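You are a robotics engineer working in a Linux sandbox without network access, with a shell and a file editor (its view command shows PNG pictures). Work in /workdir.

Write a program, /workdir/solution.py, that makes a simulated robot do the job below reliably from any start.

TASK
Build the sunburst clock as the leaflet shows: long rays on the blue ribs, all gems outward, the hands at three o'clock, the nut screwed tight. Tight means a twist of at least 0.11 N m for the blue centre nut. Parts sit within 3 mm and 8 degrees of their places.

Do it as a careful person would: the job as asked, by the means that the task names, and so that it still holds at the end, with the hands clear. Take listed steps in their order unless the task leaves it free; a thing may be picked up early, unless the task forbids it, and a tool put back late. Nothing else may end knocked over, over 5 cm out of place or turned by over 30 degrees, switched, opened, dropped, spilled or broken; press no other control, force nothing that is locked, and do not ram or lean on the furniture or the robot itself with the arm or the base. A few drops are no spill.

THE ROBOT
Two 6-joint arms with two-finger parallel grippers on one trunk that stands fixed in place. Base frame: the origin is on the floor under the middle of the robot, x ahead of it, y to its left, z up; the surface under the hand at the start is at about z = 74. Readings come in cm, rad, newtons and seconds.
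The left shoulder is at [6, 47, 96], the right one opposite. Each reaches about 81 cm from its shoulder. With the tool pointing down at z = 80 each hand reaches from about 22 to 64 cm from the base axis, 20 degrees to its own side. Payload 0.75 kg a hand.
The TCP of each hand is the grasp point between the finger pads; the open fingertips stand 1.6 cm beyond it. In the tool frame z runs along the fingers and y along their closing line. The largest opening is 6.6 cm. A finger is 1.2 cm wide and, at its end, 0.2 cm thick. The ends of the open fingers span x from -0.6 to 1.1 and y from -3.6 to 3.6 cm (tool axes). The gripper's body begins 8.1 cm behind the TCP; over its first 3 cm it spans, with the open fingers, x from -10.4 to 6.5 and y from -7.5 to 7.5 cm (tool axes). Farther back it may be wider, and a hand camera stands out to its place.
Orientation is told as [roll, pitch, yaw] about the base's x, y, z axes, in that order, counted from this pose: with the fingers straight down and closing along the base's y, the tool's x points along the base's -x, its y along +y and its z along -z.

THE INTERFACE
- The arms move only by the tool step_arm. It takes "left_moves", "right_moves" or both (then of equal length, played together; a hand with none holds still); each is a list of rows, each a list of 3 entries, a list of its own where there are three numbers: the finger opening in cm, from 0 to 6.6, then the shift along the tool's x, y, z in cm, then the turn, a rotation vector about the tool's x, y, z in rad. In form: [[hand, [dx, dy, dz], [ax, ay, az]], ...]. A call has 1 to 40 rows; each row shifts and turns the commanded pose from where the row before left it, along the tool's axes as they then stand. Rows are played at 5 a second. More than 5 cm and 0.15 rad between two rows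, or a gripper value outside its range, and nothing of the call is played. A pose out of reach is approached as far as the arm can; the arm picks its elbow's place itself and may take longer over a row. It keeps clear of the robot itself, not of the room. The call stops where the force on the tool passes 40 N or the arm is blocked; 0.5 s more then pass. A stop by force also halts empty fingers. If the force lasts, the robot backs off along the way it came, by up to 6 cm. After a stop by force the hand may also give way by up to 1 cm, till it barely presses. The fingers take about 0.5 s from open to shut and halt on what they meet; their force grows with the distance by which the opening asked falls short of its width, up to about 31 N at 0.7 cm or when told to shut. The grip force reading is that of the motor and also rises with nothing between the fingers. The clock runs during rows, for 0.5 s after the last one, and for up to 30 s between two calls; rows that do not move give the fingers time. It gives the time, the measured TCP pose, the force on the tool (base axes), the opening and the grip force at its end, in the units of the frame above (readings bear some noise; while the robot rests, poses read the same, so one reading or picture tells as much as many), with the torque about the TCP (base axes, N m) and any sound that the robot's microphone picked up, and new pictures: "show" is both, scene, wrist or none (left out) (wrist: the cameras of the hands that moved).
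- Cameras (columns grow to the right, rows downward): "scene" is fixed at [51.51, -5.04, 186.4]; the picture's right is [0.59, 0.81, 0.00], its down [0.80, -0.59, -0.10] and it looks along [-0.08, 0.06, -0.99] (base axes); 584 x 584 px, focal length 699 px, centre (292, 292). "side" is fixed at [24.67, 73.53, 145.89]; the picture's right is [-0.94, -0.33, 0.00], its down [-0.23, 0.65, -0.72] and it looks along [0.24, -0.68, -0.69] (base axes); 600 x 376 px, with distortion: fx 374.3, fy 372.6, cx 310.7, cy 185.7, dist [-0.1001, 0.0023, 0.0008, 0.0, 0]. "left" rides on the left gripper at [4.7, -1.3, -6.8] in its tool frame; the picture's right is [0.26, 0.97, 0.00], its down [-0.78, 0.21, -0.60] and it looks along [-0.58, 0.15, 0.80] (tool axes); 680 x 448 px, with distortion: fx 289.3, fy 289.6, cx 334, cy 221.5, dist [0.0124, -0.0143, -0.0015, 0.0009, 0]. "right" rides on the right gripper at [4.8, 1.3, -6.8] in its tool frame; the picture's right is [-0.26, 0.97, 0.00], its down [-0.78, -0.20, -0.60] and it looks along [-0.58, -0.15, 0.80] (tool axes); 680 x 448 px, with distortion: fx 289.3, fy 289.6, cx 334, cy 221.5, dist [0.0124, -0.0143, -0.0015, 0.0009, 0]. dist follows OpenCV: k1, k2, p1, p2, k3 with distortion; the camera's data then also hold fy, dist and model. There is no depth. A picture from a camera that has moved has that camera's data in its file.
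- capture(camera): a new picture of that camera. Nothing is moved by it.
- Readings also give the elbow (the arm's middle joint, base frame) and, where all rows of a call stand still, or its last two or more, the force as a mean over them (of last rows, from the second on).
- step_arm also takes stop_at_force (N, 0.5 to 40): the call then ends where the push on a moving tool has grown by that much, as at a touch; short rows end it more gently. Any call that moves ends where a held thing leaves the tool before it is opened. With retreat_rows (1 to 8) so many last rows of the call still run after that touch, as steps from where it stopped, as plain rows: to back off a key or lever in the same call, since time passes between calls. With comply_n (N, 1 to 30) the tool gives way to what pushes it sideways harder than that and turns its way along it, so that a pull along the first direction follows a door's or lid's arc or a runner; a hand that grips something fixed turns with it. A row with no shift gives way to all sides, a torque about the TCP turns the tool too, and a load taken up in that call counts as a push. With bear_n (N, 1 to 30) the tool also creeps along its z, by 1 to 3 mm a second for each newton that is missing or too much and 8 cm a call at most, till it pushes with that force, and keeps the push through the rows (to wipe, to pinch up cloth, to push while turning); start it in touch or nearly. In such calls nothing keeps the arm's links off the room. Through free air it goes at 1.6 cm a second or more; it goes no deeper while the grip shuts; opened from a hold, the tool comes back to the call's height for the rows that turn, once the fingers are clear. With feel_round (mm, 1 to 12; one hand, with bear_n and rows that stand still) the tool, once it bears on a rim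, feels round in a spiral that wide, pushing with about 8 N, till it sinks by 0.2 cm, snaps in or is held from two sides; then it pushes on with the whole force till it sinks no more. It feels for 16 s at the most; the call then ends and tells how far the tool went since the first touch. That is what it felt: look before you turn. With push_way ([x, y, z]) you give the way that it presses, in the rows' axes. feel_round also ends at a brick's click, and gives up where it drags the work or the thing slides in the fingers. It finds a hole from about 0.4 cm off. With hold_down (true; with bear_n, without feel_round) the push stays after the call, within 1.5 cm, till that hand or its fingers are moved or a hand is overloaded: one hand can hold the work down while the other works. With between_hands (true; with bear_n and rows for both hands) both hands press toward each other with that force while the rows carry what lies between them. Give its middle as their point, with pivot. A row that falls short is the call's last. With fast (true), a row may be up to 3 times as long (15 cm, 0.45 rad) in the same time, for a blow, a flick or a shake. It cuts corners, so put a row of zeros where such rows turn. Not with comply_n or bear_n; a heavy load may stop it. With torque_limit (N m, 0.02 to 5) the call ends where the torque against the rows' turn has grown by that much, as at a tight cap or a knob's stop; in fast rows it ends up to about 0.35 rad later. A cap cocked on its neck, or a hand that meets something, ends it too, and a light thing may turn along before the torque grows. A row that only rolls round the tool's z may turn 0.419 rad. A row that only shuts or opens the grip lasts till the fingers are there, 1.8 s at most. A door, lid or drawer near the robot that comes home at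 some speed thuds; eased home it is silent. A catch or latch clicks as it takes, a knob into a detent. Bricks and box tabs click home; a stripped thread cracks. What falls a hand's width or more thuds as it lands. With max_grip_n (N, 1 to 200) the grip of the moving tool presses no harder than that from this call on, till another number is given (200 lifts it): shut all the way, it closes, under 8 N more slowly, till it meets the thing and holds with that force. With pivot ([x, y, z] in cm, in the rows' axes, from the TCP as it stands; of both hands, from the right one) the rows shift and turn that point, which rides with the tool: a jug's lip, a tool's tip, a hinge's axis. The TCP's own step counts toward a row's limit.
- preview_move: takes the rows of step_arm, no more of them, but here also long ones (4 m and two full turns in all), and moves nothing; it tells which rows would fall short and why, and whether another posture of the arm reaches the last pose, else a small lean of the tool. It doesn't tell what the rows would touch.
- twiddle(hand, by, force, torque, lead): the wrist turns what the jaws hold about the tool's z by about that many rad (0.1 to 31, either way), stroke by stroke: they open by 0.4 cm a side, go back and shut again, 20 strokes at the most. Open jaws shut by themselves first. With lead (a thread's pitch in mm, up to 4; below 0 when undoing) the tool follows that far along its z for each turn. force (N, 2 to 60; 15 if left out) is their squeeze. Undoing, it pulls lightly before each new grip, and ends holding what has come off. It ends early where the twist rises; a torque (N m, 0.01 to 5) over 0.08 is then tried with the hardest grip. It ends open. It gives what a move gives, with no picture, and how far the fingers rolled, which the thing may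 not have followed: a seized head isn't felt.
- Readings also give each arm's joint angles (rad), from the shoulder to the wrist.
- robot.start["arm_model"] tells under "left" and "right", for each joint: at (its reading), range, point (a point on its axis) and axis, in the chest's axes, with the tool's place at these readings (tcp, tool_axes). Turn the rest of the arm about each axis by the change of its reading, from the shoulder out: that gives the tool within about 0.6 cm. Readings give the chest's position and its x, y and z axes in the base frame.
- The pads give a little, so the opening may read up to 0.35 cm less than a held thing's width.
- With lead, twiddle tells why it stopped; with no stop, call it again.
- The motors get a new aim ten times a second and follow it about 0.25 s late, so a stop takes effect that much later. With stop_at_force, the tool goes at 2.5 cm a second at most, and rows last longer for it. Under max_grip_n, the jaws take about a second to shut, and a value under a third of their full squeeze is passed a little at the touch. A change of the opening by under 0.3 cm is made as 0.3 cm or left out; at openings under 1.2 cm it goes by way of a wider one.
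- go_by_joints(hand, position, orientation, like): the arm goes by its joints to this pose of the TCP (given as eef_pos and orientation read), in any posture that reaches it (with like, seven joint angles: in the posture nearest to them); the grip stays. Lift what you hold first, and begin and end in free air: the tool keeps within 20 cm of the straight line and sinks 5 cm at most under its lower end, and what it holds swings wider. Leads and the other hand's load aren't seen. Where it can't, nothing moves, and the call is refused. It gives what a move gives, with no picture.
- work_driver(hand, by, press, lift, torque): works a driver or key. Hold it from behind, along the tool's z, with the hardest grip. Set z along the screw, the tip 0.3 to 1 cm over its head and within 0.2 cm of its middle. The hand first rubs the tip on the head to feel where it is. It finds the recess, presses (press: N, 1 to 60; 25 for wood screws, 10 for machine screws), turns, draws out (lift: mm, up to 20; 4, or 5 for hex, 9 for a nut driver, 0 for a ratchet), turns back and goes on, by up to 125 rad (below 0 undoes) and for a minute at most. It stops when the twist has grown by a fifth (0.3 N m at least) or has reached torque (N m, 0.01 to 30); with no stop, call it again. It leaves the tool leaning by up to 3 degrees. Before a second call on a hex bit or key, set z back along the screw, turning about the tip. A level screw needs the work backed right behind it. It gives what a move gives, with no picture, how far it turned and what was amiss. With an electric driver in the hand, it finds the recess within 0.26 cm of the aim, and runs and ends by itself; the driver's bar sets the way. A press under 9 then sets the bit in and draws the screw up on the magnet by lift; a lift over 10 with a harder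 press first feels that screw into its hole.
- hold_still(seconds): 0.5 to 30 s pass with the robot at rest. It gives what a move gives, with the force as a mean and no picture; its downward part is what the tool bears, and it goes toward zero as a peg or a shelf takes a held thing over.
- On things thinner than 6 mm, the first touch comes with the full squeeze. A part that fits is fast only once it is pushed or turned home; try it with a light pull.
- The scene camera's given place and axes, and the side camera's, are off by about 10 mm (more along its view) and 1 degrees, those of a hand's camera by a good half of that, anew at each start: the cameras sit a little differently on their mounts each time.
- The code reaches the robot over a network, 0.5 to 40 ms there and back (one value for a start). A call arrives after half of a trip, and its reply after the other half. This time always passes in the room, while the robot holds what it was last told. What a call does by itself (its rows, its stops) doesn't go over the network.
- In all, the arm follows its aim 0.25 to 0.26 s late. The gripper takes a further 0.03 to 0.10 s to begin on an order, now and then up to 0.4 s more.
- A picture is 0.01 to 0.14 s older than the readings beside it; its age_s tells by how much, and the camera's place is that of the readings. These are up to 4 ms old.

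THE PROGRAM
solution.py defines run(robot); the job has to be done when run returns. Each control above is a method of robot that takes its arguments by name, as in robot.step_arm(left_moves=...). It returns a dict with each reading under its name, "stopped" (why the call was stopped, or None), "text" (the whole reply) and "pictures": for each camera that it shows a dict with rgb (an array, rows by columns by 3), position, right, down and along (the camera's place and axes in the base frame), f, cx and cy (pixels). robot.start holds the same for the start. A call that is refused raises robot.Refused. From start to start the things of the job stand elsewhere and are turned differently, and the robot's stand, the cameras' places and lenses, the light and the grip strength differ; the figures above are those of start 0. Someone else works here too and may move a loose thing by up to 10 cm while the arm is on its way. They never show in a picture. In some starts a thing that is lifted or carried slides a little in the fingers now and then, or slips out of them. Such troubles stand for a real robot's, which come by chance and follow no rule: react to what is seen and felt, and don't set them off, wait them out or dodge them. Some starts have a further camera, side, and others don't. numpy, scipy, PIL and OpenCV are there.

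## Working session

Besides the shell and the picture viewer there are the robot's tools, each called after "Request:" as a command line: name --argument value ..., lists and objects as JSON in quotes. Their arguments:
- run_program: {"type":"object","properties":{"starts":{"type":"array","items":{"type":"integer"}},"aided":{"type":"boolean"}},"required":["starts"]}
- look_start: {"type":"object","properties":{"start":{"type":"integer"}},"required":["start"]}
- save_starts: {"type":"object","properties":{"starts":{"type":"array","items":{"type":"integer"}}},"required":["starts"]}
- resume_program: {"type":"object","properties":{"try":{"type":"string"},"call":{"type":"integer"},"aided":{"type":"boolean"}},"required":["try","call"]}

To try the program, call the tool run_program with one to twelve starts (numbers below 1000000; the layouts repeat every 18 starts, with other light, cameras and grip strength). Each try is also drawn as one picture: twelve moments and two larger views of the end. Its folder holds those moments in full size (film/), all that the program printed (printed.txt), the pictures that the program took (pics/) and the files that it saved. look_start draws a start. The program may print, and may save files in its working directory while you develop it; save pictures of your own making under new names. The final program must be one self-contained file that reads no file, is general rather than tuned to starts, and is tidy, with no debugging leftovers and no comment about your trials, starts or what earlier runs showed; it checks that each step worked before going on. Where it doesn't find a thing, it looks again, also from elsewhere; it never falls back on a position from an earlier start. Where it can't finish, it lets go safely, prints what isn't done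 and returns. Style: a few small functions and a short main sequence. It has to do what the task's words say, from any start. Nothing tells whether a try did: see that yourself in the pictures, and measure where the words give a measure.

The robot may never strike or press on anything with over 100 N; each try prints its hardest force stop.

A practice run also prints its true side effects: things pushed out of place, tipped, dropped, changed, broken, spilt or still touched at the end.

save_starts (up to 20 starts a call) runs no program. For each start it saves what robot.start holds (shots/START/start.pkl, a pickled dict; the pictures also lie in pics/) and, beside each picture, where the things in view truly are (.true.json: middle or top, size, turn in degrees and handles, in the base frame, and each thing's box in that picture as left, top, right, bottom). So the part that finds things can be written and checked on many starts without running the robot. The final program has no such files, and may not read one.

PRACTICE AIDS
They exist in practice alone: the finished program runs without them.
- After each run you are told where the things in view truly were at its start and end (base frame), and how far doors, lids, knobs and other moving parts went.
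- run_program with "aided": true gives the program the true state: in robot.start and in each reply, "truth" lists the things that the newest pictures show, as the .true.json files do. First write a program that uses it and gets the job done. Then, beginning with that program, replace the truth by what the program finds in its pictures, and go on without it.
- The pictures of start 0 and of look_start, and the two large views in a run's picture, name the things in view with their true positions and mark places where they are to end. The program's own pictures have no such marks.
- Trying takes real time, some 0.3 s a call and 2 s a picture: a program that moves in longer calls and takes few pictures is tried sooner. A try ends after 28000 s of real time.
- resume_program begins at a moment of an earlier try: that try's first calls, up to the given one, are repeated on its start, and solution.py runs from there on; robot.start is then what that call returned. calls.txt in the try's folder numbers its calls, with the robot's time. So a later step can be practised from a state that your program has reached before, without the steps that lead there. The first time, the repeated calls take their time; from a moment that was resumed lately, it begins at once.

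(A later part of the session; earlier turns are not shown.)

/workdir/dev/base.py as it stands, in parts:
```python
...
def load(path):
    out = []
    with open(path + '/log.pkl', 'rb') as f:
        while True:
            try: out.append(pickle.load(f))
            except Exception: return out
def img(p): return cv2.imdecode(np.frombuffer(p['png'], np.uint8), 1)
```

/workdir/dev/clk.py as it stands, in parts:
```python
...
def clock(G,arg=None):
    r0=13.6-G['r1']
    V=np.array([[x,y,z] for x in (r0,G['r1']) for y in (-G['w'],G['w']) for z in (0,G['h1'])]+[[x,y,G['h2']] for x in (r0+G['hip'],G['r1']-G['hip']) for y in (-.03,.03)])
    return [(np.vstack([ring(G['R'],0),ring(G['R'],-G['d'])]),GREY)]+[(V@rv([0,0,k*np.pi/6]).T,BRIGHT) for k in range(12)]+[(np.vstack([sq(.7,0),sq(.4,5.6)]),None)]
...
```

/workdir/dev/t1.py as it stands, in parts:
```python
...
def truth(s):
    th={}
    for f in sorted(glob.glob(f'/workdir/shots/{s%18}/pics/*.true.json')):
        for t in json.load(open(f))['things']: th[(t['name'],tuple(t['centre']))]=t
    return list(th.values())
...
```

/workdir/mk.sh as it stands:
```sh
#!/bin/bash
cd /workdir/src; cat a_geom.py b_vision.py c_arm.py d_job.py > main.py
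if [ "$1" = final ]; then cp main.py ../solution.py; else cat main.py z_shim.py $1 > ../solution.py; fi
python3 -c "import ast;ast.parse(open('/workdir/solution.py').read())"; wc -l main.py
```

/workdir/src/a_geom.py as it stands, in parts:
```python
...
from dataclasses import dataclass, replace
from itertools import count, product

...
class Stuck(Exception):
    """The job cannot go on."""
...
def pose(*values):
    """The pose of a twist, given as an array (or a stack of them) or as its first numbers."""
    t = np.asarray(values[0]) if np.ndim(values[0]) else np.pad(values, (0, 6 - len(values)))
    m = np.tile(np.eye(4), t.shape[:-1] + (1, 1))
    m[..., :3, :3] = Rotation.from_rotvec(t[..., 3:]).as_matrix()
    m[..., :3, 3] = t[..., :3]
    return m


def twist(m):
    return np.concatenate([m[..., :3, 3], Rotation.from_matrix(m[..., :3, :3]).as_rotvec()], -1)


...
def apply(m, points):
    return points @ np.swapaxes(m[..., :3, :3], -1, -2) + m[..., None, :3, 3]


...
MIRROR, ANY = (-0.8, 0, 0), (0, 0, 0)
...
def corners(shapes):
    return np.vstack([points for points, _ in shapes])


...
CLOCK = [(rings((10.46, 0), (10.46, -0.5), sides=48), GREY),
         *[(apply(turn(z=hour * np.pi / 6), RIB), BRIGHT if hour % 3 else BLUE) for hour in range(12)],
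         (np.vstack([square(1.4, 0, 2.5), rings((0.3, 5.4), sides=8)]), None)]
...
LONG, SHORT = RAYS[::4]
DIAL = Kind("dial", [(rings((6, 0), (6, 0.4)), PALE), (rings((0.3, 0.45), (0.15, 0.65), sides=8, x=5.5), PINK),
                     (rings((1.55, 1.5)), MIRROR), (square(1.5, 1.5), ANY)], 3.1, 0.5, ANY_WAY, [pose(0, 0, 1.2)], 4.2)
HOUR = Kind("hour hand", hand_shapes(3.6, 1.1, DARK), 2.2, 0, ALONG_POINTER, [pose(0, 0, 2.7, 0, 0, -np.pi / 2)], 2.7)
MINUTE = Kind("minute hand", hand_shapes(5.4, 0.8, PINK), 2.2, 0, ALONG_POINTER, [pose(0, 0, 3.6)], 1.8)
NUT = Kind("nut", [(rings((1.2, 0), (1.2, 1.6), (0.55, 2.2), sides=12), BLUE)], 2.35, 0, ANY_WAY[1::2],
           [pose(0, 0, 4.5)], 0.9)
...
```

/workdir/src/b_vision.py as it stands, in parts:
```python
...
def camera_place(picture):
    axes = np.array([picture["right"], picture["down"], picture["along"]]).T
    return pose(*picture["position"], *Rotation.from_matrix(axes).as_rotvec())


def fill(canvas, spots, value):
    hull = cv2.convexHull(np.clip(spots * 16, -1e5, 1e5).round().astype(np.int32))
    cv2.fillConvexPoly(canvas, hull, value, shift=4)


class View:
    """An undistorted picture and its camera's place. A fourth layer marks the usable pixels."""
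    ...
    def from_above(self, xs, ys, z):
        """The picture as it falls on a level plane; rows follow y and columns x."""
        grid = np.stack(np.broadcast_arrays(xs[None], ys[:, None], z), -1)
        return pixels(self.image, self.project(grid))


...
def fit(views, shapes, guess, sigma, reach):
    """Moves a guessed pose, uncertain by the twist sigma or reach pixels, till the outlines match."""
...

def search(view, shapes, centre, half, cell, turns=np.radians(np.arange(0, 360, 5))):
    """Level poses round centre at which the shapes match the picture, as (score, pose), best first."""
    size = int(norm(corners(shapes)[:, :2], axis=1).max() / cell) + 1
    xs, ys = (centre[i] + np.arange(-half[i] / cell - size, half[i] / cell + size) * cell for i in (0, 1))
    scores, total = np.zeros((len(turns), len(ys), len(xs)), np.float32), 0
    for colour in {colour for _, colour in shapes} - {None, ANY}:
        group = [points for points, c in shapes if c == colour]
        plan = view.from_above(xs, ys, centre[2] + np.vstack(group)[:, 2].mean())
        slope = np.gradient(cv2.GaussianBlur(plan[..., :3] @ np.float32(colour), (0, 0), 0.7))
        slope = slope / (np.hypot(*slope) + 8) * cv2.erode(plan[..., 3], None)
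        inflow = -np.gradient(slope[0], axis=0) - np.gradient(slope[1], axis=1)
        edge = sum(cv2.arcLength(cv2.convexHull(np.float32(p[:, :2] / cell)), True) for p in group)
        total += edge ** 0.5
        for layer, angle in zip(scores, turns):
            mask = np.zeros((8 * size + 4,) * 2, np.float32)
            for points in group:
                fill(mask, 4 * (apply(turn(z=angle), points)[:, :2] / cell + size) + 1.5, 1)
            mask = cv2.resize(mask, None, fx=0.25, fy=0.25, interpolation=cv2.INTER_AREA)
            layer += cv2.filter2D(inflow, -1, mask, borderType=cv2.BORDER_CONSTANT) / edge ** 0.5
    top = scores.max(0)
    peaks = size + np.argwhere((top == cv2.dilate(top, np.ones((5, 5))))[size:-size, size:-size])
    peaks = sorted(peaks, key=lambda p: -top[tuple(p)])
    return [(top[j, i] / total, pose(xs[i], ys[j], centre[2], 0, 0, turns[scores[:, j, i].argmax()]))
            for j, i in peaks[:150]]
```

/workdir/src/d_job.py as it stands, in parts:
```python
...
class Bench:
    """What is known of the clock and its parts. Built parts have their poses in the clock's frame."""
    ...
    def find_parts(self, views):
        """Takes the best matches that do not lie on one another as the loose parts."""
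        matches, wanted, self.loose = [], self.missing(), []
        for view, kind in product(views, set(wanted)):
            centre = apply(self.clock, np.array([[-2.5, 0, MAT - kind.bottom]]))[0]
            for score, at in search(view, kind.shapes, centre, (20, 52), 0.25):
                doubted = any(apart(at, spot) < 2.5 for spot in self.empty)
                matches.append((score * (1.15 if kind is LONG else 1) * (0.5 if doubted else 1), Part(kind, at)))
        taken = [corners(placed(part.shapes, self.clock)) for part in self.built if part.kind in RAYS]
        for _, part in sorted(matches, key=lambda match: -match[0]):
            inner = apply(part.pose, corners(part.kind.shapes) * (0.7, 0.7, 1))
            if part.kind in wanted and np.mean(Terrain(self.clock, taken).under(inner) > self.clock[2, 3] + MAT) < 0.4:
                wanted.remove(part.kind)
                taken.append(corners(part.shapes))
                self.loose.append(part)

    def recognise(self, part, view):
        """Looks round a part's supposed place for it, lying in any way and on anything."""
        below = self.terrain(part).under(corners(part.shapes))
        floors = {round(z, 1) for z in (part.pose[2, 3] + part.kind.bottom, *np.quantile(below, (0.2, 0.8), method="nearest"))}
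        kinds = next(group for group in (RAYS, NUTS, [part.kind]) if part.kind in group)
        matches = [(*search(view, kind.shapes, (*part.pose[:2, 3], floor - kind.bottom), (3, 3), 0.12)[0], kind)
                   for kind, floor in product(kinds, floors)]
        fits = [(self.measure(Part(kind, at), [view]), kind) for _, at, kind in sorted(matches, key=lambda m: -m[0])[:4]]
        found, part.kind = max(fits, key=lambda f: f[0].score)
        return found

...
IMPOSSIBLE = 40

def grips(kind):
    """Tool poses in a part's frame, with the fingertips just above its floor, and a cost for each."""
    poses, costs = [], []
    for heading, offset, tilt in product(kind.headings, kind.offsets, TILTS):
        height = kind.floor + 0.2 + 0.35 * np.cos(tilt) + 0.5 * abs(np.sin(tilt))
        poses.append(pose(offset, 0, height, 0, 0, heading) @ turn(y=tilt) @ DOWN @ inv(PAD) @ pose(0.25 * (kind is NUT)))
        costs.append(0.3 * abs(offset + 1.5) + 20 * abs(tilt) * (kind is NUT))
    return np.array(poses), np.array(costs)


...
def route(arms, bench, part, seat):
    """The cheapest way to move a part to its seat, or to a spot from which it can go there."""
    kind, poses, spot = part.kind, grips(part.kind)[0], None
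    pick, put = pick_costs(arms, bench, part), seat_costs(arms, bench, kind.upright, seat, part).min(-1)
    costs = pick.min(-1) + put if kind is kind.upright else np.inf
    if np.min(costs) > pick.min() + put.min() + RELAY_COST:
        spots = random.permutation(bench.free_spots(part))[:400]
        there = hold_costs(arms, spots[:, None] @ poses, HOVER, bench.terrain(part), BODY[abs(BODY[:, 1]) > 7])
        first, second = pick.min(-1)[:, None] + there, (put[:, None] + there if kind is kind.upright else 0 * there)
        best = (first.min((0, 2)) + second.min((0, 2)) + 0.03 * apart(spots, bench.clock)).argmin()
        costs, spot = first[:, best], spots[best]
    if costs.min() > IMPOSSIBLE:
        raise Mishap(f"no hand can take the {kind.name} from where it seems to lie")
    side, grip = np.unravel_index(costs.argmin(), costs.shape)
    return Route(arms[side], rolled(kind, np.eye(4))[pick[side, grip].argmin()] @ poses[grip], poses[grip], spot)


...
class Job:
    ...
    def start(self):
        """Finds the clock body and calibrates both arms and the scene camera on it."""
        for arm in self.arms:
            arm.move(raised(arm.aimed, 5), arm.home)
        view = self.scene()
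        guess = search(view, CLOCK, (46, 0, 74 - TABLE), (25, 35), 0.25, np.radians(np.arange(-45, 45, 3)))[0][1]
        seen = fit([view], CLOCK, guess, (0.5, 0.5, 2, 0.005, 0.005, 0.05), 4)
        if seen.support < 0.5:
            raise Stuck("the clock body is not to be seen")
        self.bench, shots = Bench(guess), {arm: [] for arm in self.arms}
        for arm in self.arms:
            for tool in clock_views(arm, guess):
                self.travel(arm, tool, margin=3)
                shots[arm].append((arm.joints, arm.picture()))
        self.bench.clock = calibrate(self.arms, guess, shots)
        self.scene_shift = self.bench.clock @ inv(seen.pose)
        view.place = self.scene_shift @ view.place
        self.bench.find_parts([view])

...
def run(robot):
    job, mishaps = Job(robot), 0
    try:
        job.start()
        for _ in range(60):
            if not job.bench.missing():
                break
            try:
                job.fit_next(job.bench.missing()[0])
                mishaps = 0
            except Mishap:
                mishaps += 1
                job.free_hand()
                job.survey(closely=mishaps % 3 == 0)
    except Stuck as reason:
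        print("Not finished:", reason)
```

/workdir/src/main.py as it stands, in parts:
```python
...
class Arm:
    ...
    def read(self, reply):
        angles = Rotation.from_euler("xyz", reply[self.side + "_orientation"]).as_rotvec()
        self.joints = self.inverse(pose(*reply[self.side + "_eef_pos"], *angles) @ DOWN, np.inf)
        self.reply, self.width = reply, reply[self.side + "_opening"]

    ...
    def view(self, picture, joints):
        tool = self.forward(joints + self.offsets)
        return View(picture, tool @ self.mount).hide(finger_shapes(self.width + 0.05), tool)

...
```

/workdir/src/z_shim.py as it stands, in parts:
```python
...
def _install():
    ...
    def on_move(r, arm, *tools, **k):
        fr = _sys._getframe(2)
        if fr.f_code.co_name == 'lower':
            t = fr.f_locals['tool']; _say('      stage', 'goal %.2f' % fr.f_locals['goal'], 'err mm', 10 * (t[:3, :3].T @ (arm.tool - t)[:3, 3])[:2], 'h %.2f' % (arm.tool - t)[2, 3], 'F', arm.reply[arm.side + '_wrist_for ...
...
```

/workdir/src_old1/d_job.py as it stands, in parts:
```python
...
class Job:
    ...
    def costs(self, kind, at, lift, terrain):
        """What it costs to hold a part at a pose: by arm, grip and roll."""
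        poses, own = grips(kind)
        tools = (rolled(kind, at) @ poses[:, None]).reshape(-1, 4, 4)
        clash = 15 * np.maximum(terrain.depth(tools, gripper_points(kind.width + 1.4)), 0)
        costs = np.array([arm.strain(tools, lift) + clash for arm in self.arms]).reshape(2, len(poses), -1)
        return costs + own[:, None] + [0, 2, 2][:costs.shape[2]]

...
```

```bash
cd /tmp/sim7; grep -v "fit \|glide\|stage" trace.txt | cut -c1-170 | head -120; kill -- -$(cat /tmp/bash_jobs.1000/aae8483177a7/pid)
```

```text
[32 65s] adjust [43.59 -6.29 77.11  0.    0.    0.05] (array([ 0.01,  0.18, -0.17, -1.87, -0.91, -2.04]), array([ 4.69, -1.32, -7.23])) (array([ 0.13, -0.29, -0.11,  1.42
[32 65s] adjust [43.58 -6.28 77.12  0.    0.    0.07] (array([ 0.01,  0.17, -0.17, -1.86, -0.9 , -2.06]), array([ 4.69, -1.33, -7.23])) (array([ 0.14, -0.28, -0.12,  1.42
[32 65s] parts 0 built dial(53.1,-28.8,-100) nut(42.3,26.2,10) long ray(50.3,15.2,-175) long ray(53.6,18.5,0) long ray(53.6,23.5,0) hour hand(47.8,-48.3,-165) minute hand
[32 65s] NEXT long ray
[32 65s] route long ray [53.58 18.46 75.6 ] left grip [-1.04  0.    1.23] tilt 6 to [0.  9.1] None
[35 78s]    located long ray [53.77 18.49 75.61  0.22 -0.03  0.02] tilt 0
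[35 78s] route long ray [53.77 18.49 75.61] left grip [-1.04  0.    1.23] tilt 6 to [0.  9.1] None
[37 80s]    located long ray [53.78 18.49 75.62  0.07  0.22  0.08] tilt 0
[40 83s]    grip 0 1.2 [52.79 18.44 76.84]
[45 93s]    lower 0.28 span 57.2
[46 94s]    grip 2.3 2.3 [43.65  1.75 79.23]
[48 96s] BUILT long ray 1
[48 96s] NEXT long ray
[48 96s] route long ray [50.33 15.21 75.6 ] left grip [-0.92  0.    1.22] tilt 12 to [-9.1  0. ] None
[50 104s]    located long ray [  50.4    15.21   75.62   -0.11   -0.12 -176.95] tilt 0
[50 104s] route long ray [50.4  15.21 75.62] left grip [-0.92  0.    1.22] tilt 12 to [-9.1  0. ] None
[52 106s]    located long ray [  50.41   15.22   75.63    0.12   -0.23 -176.94] tilt 0
[55 109s]    grip 0 1.2 [51.27 15.29 76.7 ]
[60 118s]    lower 0.11 span 59.0
[61 119s]    grip 2.3 2.3 [35.27 -6.28 78.9 ]
[63 120s] BUILT long ray 2
[63 120s] NEXT long ray
[63 120s] route long ray [53.58 23.46 75.6 ] left grip [-2.75  0.    1.42] tilt 26 to [-0.  -9.1] [ 33.1  -18.29  75.6    0.     0.   -59.94]
[65 127s]    located long ray [53.74 23.48 75.62  0.14  0.13 -0.85] tilt 0
[65 127s] route long ray [53.74 23.48 75.62] left grip [-2.75  0.    1.42] tilt 26 to [-0.  -9.1] [ 33.1  -18.29  75.6    0.     0.   -59.94]
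[67 128s]    located long ray [53.75 23.49 75.61  0.15  0.14 -0.93] tilt 0
[70 132s]    grip 0 1.2 [50.98 23.54 76.97]
[71 132s] !! step_arm left the tool []
[71 132s]    rebase [ 18.81 -39.65  -3.71  25.58  -0.04  53.11]
[71 132s] MISHAP left the tool
[74 139s] parts 2 built dial(53.1,-28.8,-100) nut(42.1,26.2,15) long ray(53.6,23.2,0) hour hand(47.8,-48.3,-165) minute hand(42.1,-43.3,0) short ray(35.1,-43.0,15) short 
[74 139s] NEXT long ray
[74 139s] route long ray [53.59 23.22 75.6 ] left grip [-2.75  0.    1.42] tilt 26 to [-0.  -9.1] [ 33.1  -18.29  75.6    0.     0.   -59.94]
[76 144s]    located long ray [53.7  23.38 75.63 -0.01  0.   -1.01] tilt 0
[76 144s] route long ray [53.7  23.38 75.63] left grip [-2.75  0.    1.42] tilt 26 to [-0.  -9.1] [ 33.1  -18.29  75.6    0.     0.   -59.94]
[77 146s]    rebase [ 0.89  0.31  1.21 -0.67  1.26 -0.  ]
[78 146s]    located long ray [53.73 23.39 75.6   0.09  0.16 -0.98] tilt 0
[81 149s]    grip 0 1.2 [50.92 23.43 76.94]
[86 157s]    grip 2.3 2.3 [ 31.77 -15.82  76.9 ]
[87 159s] PUT DOWN long ray [ 33.1  -18.29  75.6 ]
[87 159s] NEXT long ray
[87 159s] route long ray [ 33.1  -18.29  75.6 ] right grip [-1.17  0.    1.22] tilt 0 to [-0.  -9.1] None
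[90 171s]    located long ray [ 33.2  -18.24  75.63  -0.05   0.09 -59.97] tilt 0
[90 171s] route long ray [ 33.2  -18.24  75.63] right grip [-1.17  0.    1.22] tilt 0 to [-0.  -9.1] None
[92 173s]    located long ray [ 33.2  -18.25  75.61   0.19   0.09 -60.05] tilt 0
[95 176s]    grip 0 1.2 [ 32.66 -17.39  76.79]
[101 188s]    lower -0.43 span 51.4
[102 189s]    grip 2.3 2.3 [ 43.58 -14.8   78.73]
[104 190s] BUILT long ray 3
[104 190s] NEXT long ray
[104 190s] route long ray [53.09 38.47 75.6 ] left grip [-2.75  0.    1.42] tilt 26 to [9.1 0. ] [ 33.1  -18.3   75.6    0.     0.   -59.94]
[107 201s]    located long ray~1 [ 53.35  38.79  75.7   -0.04   0.07 168.8 ] tilt 0
[107 201s] route long ray~1 [53.35 38.79 75.7 ] left grip [-1.83  0.    1.5 ] tilt 0 to [9.1 0. ] [ 48.06  11.72  75.87 -51.47  13.76 -27.78]
[109 203s]    located long ray~1 [ 53.27  38.76  75.79   0.21   0.02 169.07] tilt 0
[112 206s]    grip 0 1.2 [55.01 38.44 77.32]
[117 216s]    grip 2.2 2.2 [47.   11.91 77.01]
[118 218s] PUT DOWN long ray [48.06 11.72 75.6 ]
[118 218s] NEXT long ray
[118 218s] route long ray [48.06 11.72 75.6 ] left grip [-2.75  0.    1.42] tilt 26 to [9.1 0. ] [ 33.1  -18.3   75.6    0.     0.   -59.94]
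[120 224s]    located long ray [ 46.94  10.    75.62   0.18   0.21 -46.5 ] tilt 0
[120 224s] route long ray [46.94 10.   75.62] left grip [-2.75  0.    1.42] tilt 26 to [9.1 0. ] [ 33.1  -18.3   75.6    0.     0.   -59.94]
[122 226s]    located long ray [ 46.97  10.    75.61   0.12   0.07 -46.51] tilt 0
[125 229s]    grip 0 1.2 [45.05 12.05 76.79]
[130 237s]    grip 2.3 2.3 [ 31.79 -16.11  76.91]
[131 238s] PUT DOWN long ray [ 33.1 -18.3  75.6]
[131 238s] NEXT long ray
[131 238s] route long ray [ 33.1 -18.3  75.6] right grip [-3.08  0.    1.22] tilt 12 to [9.1 0. ] None
[134 251s]    located long ray [ 33.22 -18.58  75.63  -0.03  -0.06 -59.77] tilt 0
[134 251s] route long ray [ 33.22 -18.58  75.63] right grip [-3.08  0.    1.22] tilt 12 to [9.1 0. ] None
[136 253s]    located long ray [ 33.23 -18.56  75.59   0.13  -0.04 -59.82] tilt 0
[139 256s]    grip 0 1.2 [ 31.65 -16.    76.8 ]
[145 269s]    lower -0.37 span 56.8
[146 270s]    grip 2.3 2.3 [49.79 -6.13 78.53]
[148 272s] BUILT long ray 4
[148 272s] NEXT short ray
[148 272s] route short ray [ 35.09 -43.03  75.6 ] right grip [-1.17  0.    1.22] tilt 0 to [ 3.93 -6.8 ] None
[150 277s]    located short ray [ 34.92 -43.18  75.61  -0.05   0.19  12.12] tilt 0
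[150 277s] route short ray [ 34.92 -43.18  75.61] right grip [-1.17  0.    1.22] tilt 0 to [ 3.93 -6.8 ] None
[152 279s]    located short ray [ 34.91 -43.18  75.62  -0.03  -0.01  12.1 ] tilt 0
[155 282s]    grip 0 1.2 [ 33.76 -43.44  76.83]
[160 292s]    lower 0.22 span 53.9
[161 293s]    grip 2.3 2.3 [ 46.85 -12.1   79.11]
[163 294s] BUILT short ray 5
[163 294s] NEXT short ray
[163 294s] route short ray [ 40.59 -36.28  75.6 ] right grip [-1.17  0.    1.22] tilt 0 to [-6.8  -3.92] None
[165 300s]    located short ray [ 40.41 -36.4   75.63  -0.08  -0.11  87.04] tilt 0
[165 300s] route short ray [ 40.41 -36.4   75.63] right grip [-1.17  0.    1.22] tilt 0 to [-6.8  -3.92] None
[167 302s]    located short ray [ 40.42 -36.39  75.61  -0.02  -0.02  87.11] tilt 0
[170 305s]    grip 0 1.2 [ 40.47 -37.54  76.85]
[176 318s]    lower -0.47 span 49.3
[177 319s]    grip 2.3 2.3 [37.68 -9.62 78.46]
[179 321s] BUILT short ray 6
[179 321s] NEXT short ray
[179 321s] route short ray [ 34.84 -29.53  75.6 ] right grip [-1.83  0.    1.22] tilt 0 to [ 6.8  -3.93] None
[181 325s]    located short ray [ 34.71 -29.48  75.64  -0.02  -0.07 -96.89] tilt 0
[181 325s] route short ray [ 34.71 -29.48  75.64] right grip [-1.83  0.    1.22] tilt 0 to [ 6.8  -3.93] None
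[183 327s]    located short ray [ 34.72 -29.47  75.61   0.    -0.2  -96.91] tilt 0
[186 331s]    grip 0 1.2 [ 34.91 -27.75  76.78]
[192 343s]    lower -0.46 span 57.1
[193 345s]    grip 2.3 2.3 [48.95 -9.33 78.41]
[195 346s] BUILT short ray 7
[195 346s] NEXT short ray
[195 346s] route short ray [ 26.09 -26.53  75.6 ] right grip [-2.44  0.    1.36] tilt 12 to [6.8  3.92] None
[197 349s]    located short ray~3 [ 25.76 -26.93  76.35 -11.51  -8.53 113.15] tilt 12
[197 349s] route short ray~3 [ 25.76 -26.93  76.35] right grip [-1.17  0.    1.5 ] tilt 0 to [6.8  3.92] [ 33.1  -18.3   75.89 -18.06 -67.56 136.36]
[199 352s] MISHAP the short ray is not where it was
[202 358s] parts 7 built dial(53.1,-28.8,-100) nut(42.3,26.2,10) hour hand(47.8,-48.3,-165) minute hand(42.1,-43.3,0) short ray(33.3,10.2,-150) short ray(31.1,16.7,20) sh
[202 358s] NEXT short ray
[202 358s] route short ray [53.58 -8.54 75.6 ] right grip [0.08 0.   1.22] tilt 12 to [6.8  3.92] [ 33.1  -18.3   75.6    0.     0.   150.07]
[204 365s]    located long ray [52.68 -6.33 77.7  -3.26 -0.09  0.1 ] tilt 3
[204 365s] NEXT short ray
[204 365s] route short ray [33.33 10.21 75.6 ] right grip [1.08 0.   1.22] tilt 12 to [-3.93 -6.8 ] None
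[207 374s]    located short ray [  33.29   10.19   75.62    0.38    0.12 -150.79] tilt 0
[207 374s] route short ray [33.29 10.19 75.62] right grip [1.08 0.   1.22] tilt 12 to [-3.93 -6.8 ] None
[209 376s]    located short ray [  33.27   10.2    75.59   -0.03   -0.07 -150.9 ] tilt 0
[212 379s]    grip 0 1.2 [32.36  9.81 76.85]
[218 395s]    lower 0.28 span 43.0
[219 396s]    grip 2.3 2.3 [ 39.15 -13.99  79.27]
[221 398s] BUILT short ray 8
[221 398s] NEXT short ray
```

```bash
cd /workdir/dev; cat > /tmp/prof.py <<'EOF'
import cProfile,pstats,runpy,sys
sys.argv=['sim.py','0']
cProfile.run("runpy.run_path('/workdir/dev/sim.py',run_name='__main__')",'/tmp/p.out')
pstats.Stats('/tmp/p.out').sort_stats('cumtime').print_stats(38)
EOF
OMP_NUM_THREADS=1 python3 /tmp/prof.py 2>&1 | cut -c1-150 | tail -44
```

```text
   Ordered by: cumulative time
   List reduced from 2965 to 38 due to restriction <38>

   ncalls  tottime  percall  cumtime  percall filename:lineno(function)
    549/1    0.048    0.000  318.357  318.357 {built-in method builtins.exec}
        1    0.000    0.000  318.357  318.357 <string>:1(<module>)
      3/1    0.003    0.001  318.357  318.357 <frozen runpy>:269(run_path)
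      3/1    0.000    0.000  318.342  318.342 <frozen runpy>:91(_run_module_code)
      3/1    0.000    0.000  318.341  318.341 <frozen runpy>:65(_run_code)
        1    0.000    0.000  318.341  318.341 /workdir/dev/sim.py:1(<module>)
        1    0.000    0.000  316.441  316.441 /workdir/solution.py:1035(run)
        1    0.006    0.006  316.232  316.232 /workdir/solution.py:933(run)
  984/128    0.028    0.000  312.613    2.442 /workdir/solution.py:977(new)
       18    0.002    0.000  289.984   16.110 /workdir/solution.py:901(fit_next)
       18    0.004    0.000  252.885   14.049 /workdir/solution.py:817(pick)
       36    0.001    0.000  239.031    6.640 /workdir/solution.py:618(locate)
       18    0.016    0.001  225.163   12.509 /workdir/solution.py:600(recognise)
      257    8.453    0.033  212.590    0.827 /workdir/solution.py:302(search)
    58266  158.098    0.003  158.098    0.003 {filter2D}
      268    2.870    0.011   69.915    0.261 /workdir/solution.py:282(fit)
     4050    3.703    0.001   36.262    0.009 /workdir/solution.py:260(contrast)
       84    0.006    0.000   35.766    0.426 /workdir/solution.py:611(measure)
   166492    9.798    0.000   30.699    0.000 /workdir/solution.py:29(pose)
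     3746    4.515    0.001   26.720    0.007 /workdir/solution.py:234(__init__)
        1    0.006    0.006   26.228   26.228 /workdir/solution.py:768(start)
       17    0.003    0.000   25.373    1.493 /workdir/solution.py:857(seat)
    94259    0.248    0.000   23.189    0.000 /workdir/solution.py:42(turn)
     4050   14.873    0.004   14.873    0.004 {blur}
    12150    2.726    0.000   14.436    0.001 /workdir/solution.py:263(<genexpr>)
        1    0.008    0.008   13.579   13.579 /workdir/solution.py:527(calibrate)
    16403    0.196    0.000   13.486    0.001 /workdir/solution.py:227(pixels)
      321    0.045    0.000   11.944    0.037 /workdir/solution.py:968(call)
       17    0.001    0.000   11.744    0.691 /workdir/solution.py:627(follow_clock)
    16403   11.619    0.001   11.619    0.001 {remap}
       18    0.004    0.000   10.483    0.582 /workdir/solution.py:847(look_at_held)
   137334    1.713    0.000    9.596    0.000 /workdir/solution.py:194(fill)
       70    0.001    0.000    8.717    0.125 /workdir/solution.py:446(look)
      172    0.028    0.000    8.708    0.051 /workdir/solution.py:675(grip_costs)
       84    0.001    0.000    8.640    0.103 /workdir/solution.py:439(picture)
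    58436    8.264    0.000    8.264    0.000 {resize}
      208    0.735    0.004    8.106    0.039 /workdir/solution.py:654(grips)
```

```bash
cd /workdir/src; python3 - <<'EOF'
s=open('a_geom.py').read()
s=s.replace("t = np.asarray(values[0]) if np.ndim(values[0]) else np.pad(values, (0, 6 - len(values)))","t = np.array(values[0] if np.ndim(values[0]) else (values + (0,) * 6)[:6], float)")
s=s.replace("from itertools import","from functools import cache\nfrom itertools import")
open('a_geom.py','w').write(s)
s=open('b_vision.py').read()
a=s.index('def search(')
s=s[:a]+'''def stencil(group, cell, size):
    """How much of each cell some convex point sets cover, seen from above."""
    mask = np.zeros((8 * size + 4,) * 2, np.float32)
    for points in group:
        fill(mask, 4 * (points[:, :2] / cell + size) + 1.5, 1)
    return cv2.resize(mask, None, fx=0.25, fy=0.25, interpolation=cv2.INTER_AREA)


def search(view, shapes, centre, half, cell=0.25, turns=np.radians(np.arange(0, 360, 5))):
    """Level poses round centre at which the shapes match the picture, as (score, pose), best first."""
    size = int(norm(corners(shapes)[:, :2], axis=1).max() / cell) + 1
    xs, ys = (centre[i] + np.arange(-half[i] / cell - size, half[i] / cell + size) * cell for i in (0, 1))
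    scores, total, frames = 0, 0, pose(np.outer(turns, (0, 0, 0, 0, 0, 1)))
    for colour in {colour for _, colour in shapes} - {None, ANY}:
        group = [points for points, c in shapes if c == colour]
        plan = view.from_above(xs, ys, centre[2] + np.vstack(group)[:, 2].mean())
        slope = np.gradient(cv2.GaussianBlur(plan[..., :3] @ np.float32(colour), (0, 0), 0.7))
        slope = slope / (np.hypot(*slope) + 8) * cv2.erode(plan[..., 3], None)
        inflow = -np.gradient(slope[0], axis=0) - np.gradient(slope[1], axis=1)
        weight = sum(cv2.arcLength(cv2.convexHull(np.float32(p[:, :2] / cell)), True) for p in group) ** 0.5
        masks = [stencil([apply(frame, points) for points in group], cell, size) for frame in frames]
        scores += np.array([cv2.matchTemplate(inflow, mask, cv2.TM_CCORR) for mask in masks]) / weight
        total += weight
    top = scores.max(0)
    peaks = sorted(np.argwhere(top == cv2.dilate(top, np.ones((5, 5)))), key=lambda peak: -top[tuple(peak)])
    return [(top[j, i] / total, pose(xs[i + size], ys[j + size], centre[2], 0, 0, turns[scores[:, j, i].argmax()]))
            for j, i in peaks[:100]]


'''
open('b_vision.py','w').write(s)
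s=open('d_job.py').read()
s=s.replace("(3, 3), 0.12)","(3, 3), 0.2)").replace("(20, 52), 0.25)","(20, 52))").replace("(25, 35), 0.25, np","(25, 35), turns=np").replace("def grips(kind):","@cache\ndef grips(kind):")
open('d_job.py','w').write(s)
EOF
cd /workdir; ./mk.sh; cat > dev/surv.py <<'EOF'
"""survey check on saved starts (arms at start pose may hide things)"""
import sys,time; sys.path.insert(0,'/workdir/dev')
from t1 import truth,pickle
exec(open('/workdir/src/main.py').read())
NAME={'long ray':LONG,'short ray':SHORT,'clock dial':DIAL,'hour hand':HOUR,'minute hand':MINUTE,'blue centre nut':NUT}
import base
for run in sys.argv[1:]:
    s=int(run.split('start')[1]); log=base.load('/workdir/runs/'+run); p=[l for l in log[1:] if 'scene' in l['reply']['pictures']][0]['reply']['pictures']['scene']; p={**p,'rgb':base.img(p)[...,::-1]}
    v=View(p,camera_place(p)); t=time.time()
    g=search(v,CLOCK,(46,0,77.1),(25,35),turns=np.radians(np.arange(-45,45,3)))[0][1]; f=fit([v],CLOCK,g,(0.5,0.5,2,0.005,0.005,0.05),4)
    T=truth(s); mh=[x for x in T if x['name']=='minute hand'][0]['centre']; b=Bench(pose(mh[0]-.6,mh[1]+37.2,77.1)); v.place=b.clock@inv(f.pose)@v.place; b.find_parts([v]); out=[]
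    for q in b.loose:
        d=min([x for x in T if NAME[x['name']]==q.kind],key=lambda x:norm(q.pose[:2,3]-x['centre'][:2])); c=apply(q.pose,np.array([[{HOUR:1.25,MINUTE:2.15}.get(q.kind,0),0,0]]))[0]
        out.append(f"{q.kind.name[0]}{norm(c[:2]-d['centre'][:2]):.1f}/{(np.degrees(twist(q.pose)[5])-d['yaw']+90)%360-180:.0f}")
    print(run,f'{f.support:.2f}',round(time.time()-t,1),' '.join(out))
EOF
cd dev; python3 surv.py 005_start0 005_start3 005_start4 005_start12 009_start0 009_start17; time python3 sim.py 3
```

```text
953 main.py
005_start0 0.84 2.9 n0.1/15 m0.7/0 h0.6/-3 d0.4/-1 l0.2/0 s0.2/-1 l0.1/1 l0.2/0 s0.3/-1 s0.4/2 l0.2/-1 s0.5/-1 s0.4/-1 s0.3/2 s0.3/-2 s0.3/-0
005_start3 1.00 2.3 n0.5/-142 d0.2/-1 l0.3/-0 m0.2/0 h0.3/-3 l0.2/0 l0.5/3 l0.3/-4 s0.2/0 s0.2/-2 s0.3/-2 s0.5/0 s0.0/0 s0.2/2 s0.3/0 s0.4/6
005_start4 1.00 4.0 n0.2/-166 d0.2/-1 m0.2/0 l0.2/-1 l0.2/0 h0.3/-1 l0.1/1 l0.3/-2 s0.3/3 s0.3/0 s0.2/-1 s0.2/0 s0.4/2 s0.2/1 s0.3/2 s0.2/0
005_start12 0.99 3.9 n0.1/56 d0.5/-3 m0.5/0 h0.5/-0 l0.1/2 l0.2/-1 l0.1/-2 l0.2/0 s0.3/0 s0.4/-0 s0.4/0 s0.2/0 s0.2/2 s0.4/0 s0.1/-2 s0.2/-6
009_start0 0.85 3.4 n0.1/15 m0.7/0 h0.9/-3 l0.2/0 d0.7/-1 l0.1/1 l0.1/0 s0.1/-1 l0.2/-1 s0.4/2 s0.2/-1 s0.8/-1 s0.6/-1 s0.3/2 s0.2/-2 s0.3/-0
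009_start17 0.82 2.3 n0.2/138 m0.4/0 h0.4/4 l0.0/-2 l0.1/1 l0.1/1 l0.1/0 d0.2/-1 s0.4/-2 s0.0/-2 s0.2/0 s0.0/1 s0.2/-2 s0.3/1 s0.3/-2 s0.3/-2
cpu 160 sim 1022.0000000000803 calls 595
seated 14 picks 18
real	3m2.932s
user	2m34.670s
sys	0m6.672s
```

```bash
cd /tmp/sim3; grep -v "fit \|glide\|stage" trace.txt | cut -c1-170 | sed -n '100,200p'
```

```text
[203 362s] NEXT short ray
[203 362s] route short ray [36.09 27.45 75.62] left grip [-1.04  0.    1.23] tilt 6 to [-6.8   3.92] None
[206 375s]    located short ray [36.01 27.45 75.66 -0.11 -0.09 -5.21] tilt 0
[206 375s] route short ray [36.01 27.45 75.66] left grip [-1.04  0.    1.23] tilt 6 to [-6.8   3.92] None
[208 377s]    located short ray [36.02 27.46 75.65  0.06  0.05 -5.12] tilt 0
[211 381s]    grip 0 1.2 [34.96 27.58 76.85]
[216 393s]    lower 0.20 span 56.2
[217 394s]    grip 2.3 2.3 [42.79  2.13 79.13]
[219 396s] BUILT short ray 9
[219 396s] NEXT short ray
[219 396s] route short ray [47.34 21.7  75.62] left grip [-1.7  0.   1.3] tilt 6 to [-3.92  6.8 ] None
[221 403s]    located short ray [ 47.49  21.86  75.65  -0.12  -0.25 174.89] tilt 0
[221 403s] route short ray [47.49 21.86 75.65] left grip [-1.7  0.   1.3] tilt 6 to [-3.92  6.8 ] None
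[223 405s]    located short ray [ 47.51  21.87  75.64  -0.01   0.16 174.91] tilt 0
[226 408s]    grip 0 1.2 [49.2  21.78 76.88]
[231 417s]    lower 0.26 span 56.3
[232 418s]    grip 2.3 2.3 [45.62  4.01 79.25]
[234 419s] BUILT short ray 10
[234 419s] NEXT short ray
[234 419s] route short ray [32.09 15.95 75.62] left grip [0.22 0.   1.19] tilt 19 to [3.93 6.8 ] None
[236 424s]    located short ray [32.14 16.07 75.67 -0.    0.02 48.85] tilt 0
[236 424s] route short ray [32.14 16.07 75.67] left grip [0.22 0.   1.19] tilt 19 to [3.93 6.8 ] None
[238 426s]    located short ray [32.12 16.07 75.64  0.24  0.15 48.88] tilt 0
[241 429s]    grip 0 1.2 [32.29 16.28 76.8 ]
[246 437s]    lower 0.14 span 59.3
[247 438s]    grip 2.3 2.3 [52.64  5.69 79.04]
[249 440s] BUILT short ray 11
[249 440s] NEXT short ray
[249 440s] route short ray [42.09 35.95 75.62] left grip [-2.9   0.    1.41] tilt 33 to [ 6.8  -3.93] None
[251 443s]    located short ray [ 42.27  35.94  75.65   0.06   0.09 121.82] tilt 0
[251 443s] route short ray [42.27 35.94 75.65] left grip [-2.9   0.    1.41] tilt 33 to [ 6.8  -3.93] None
[253 446s]    located short ray [ 42.27  35.93  75.65  -0.03   0.   121.98] tilt 0
[256 449s]    grip 0 1.2 [43.82 33.42 77.05]
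[261 460s]    lower 0.19 span 58.8
[262 461s]    grip 2.3 2.3 [52.76 -3.8  79.32]
[264 463s] BUILT short ray 12
[264 463s] NEXT dial
[264 463s] route dial [ 53.84 -20.3   75.04] right grip [-0.5  -0.29  2.3 ] tilt 12 to [0. 0.] None
[267 476s]    located dial [ 53.9  -20.49  75.04  -0.02   0.08  90.95] tilt 0
[267 476s] route dial [ 53.9  -20.49  75.04] right grip [-0.5  -0.29  2.3 ] tilt 12 to [0. 0.] None
[269 478s]    located dial [ 53.9  -20.49  75.03  -0.01   0.16  91.04] tilt 0
[272 481s]    grip 0 3.0 [ 54.16 -21.01  77.25]
[283 513s]    lower -0.40 span 58.0
[284 514s]    grip 4.1 4.1 [48.18 -1.63 80.17]
[286 515s] BUILT dial 13
[286 515s] NEXT hour hand
[286 515s] route hour hand [ 61.59 -34.8   75.04] right grip [ 0.56 -0.15  1.8 ] tilt 12 to [0. 0.] None
[289 526s]    located hour hand [  61.58  -35.07   75.06    0.     -0.06 -102.2 ] tilt 0
[289 526s] route hour hand [ 61.58 -35.07  75.06] right grip [ 0.56 -0.15  1.8 ] tilt 12 to [0. 0.] None
[291 528s]    located hour hand [  61.57  -35.07   75.05    0.01    0.04 -102.05] tilt 0
[294 531s]    grip 0 2.1 [ 61.32 -35.54  76.85]
[303 553s]    lower -0.35 span 58.6
[304 554s]    grip 3.2 3.2 [48.49 -1.9  81.3 ]
[306 556s] BUILT hour hand 14
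[306 556s] NEXT minute hand
[306 556s] route minute hand [ 47.09 -38.3   75.04] right grip [-0.5  -0.29  1.8 ] tilt 12 to [0. 0.] None
[308 559s]    located minute hand [ 47.06 -38.49  75.03   0.    -0.04  -0.03] tilt 0
[308 559s] route minute hand [ 47.06 -38.49  75.03] right grip [-0.5  -0.29  1.8 ] tilt 12 to [0. 0.] None
[310 561s]    located minute hand [ 47.07 -38.49  75.05   0.    -0.08  -0.06] tilt 0
[313 565s]    grip 0 2.1 [ 46.58 -38.82  76.77]
[321 588s]    lower -0.30 span 58.3
[322 589s]    grip 3.2 3.2 [48.17 -1.32 82.17]
[324 591s] NEXT minute hand
[324 591s] route minute hand [48.82 -1.33 80.71] right grip [-0.62 -0.36  1.77] tilt 19 to [0. 0.] None
[326 592s] MISHAP the minute hand is not where it was
[329 601s] parts 14 built nut(48.8,30.2,15) minute hand(63.6,-1.0,-85)
[329 601s] NEXT minute hand
[329 601s] MISHAP no hand can take the minute hand from where it seems to lie
[330 601s] parts 14 built nut(48.8,30.2,15) minute hand(33.6,-45.0,-5)
[330 601s] NEXT minute hand
[330 601s] route minute hand [ 33.59 -45.05  75.04] right grip [-0.18 -0.18  2.  ] tilt 26 to [0. 0.] None
[332 605s] MISHAP the minute hand is not where it was
[348 633s] parts 14 built nut(49.1,30.5,25) minute hand(63.3,-1.3,50)
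[348 633s] NEXT minute hand
[348 633s] MISHAP no hand can take the minute hand from where it seems to lie
[351 637s] parts 14 built nut(48.8,30.2,15) minute hand(63.6,-1.3,85)
[351 637s] NEXT minute hand
[351 637s] MISHAP no hand can take the minute hand from where it seems to lie
[352 637s] parts 14 built nut(48.8,30.2,15) minute hand(63.6,-1.0,-85)
[352 637s] NEXT minute hand
[352 637s] MISHAP no hand can take the minute hand from where it seems to lie
[366 660s] parts 14 built nut(49.1,30.5,25) minute hand(63.1,-1.5,-45)
[366 660s] NEXT minute hand
[366 660s] MISHAP no hand can take the minute hand from where it seems to lie
[369 665s] parts 14 built nut(48.8,30.2,15) minute hand(63.6,-1.0,-85)
[369 665s] NEXT minute hand
[369 665s] MISHAP no hand can take the minute hand from where it seems to lie
[370 665s] parts 14 built nut(48.8,30.2,15) minute hand(33.3,42.5,-95)
[370 665s] NEXT minute hand
[370 665s] route minute hand [33.34 42.45 75.04] left grip [-0.62  0.36  1.77] tilt 19 to [0. 0.] None
[372 669s] MISHAP the minute hand is not where it was
[388 697s] parts 14 built nut(49.1,30.5,25) minute hand(63.3,-1.3,-50)
[388 697s] NEXT minute hand
[388 697s] MISHAP no hand can take the minute hand from where it seems to lie
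[391 701s] parts 14 built nut(48.8,30.2,15) minute hand(63.6,-45.0,-175)
[391 701s] NEXT minute hand
[391 701s] route minute hand [ 63.59 -45.05  75.04] right grip [0.69 0.19 1.77] tilt 19 to [0. 0.] [  43.09  -16.3    75.04   -0.     -0.   -180.  ]
[393 708s] MISHAP the minute hand is not where it was
[396 716s] parts 14 built nut(48.8,30.2,15) minute hand(63.6,-1.3,-85)
[396 716s] NEXT minute hand
[396 716s] MISHAP no hand can take the minute hand from where it seems to lie
```

```bash
cd /workdir; python3 - <<'EOF'
s=open('src/d_job.py').read()
s=s.replace('''    if costs.min() > IMPOSSIBLE:
''','''    if costs.min() > IMPOSSIBLE:
        bench.empty.append(part.pose)
''').replace("for _ in range(60):","for _ in range(32):")
open('src/d_job.py','w').write(s)
EOF
cat > /tmp/x_nonut.py <<'EOF'
_lower = lower
def lower(arm, tool, entry):
    if entry == NUT.entry: raise Stuck('nut')
    return _lower(arm, tool, entry)
EOF
sed -i "s/if fr.f_code.co_name == 'lower':/if fr.f_code.co_name == 'lower' and 'goal' in fr.f_locals:/" src/z_shim.py
./mk.sh /tmp/x_nonut.py
```

```text
954 main.py
```

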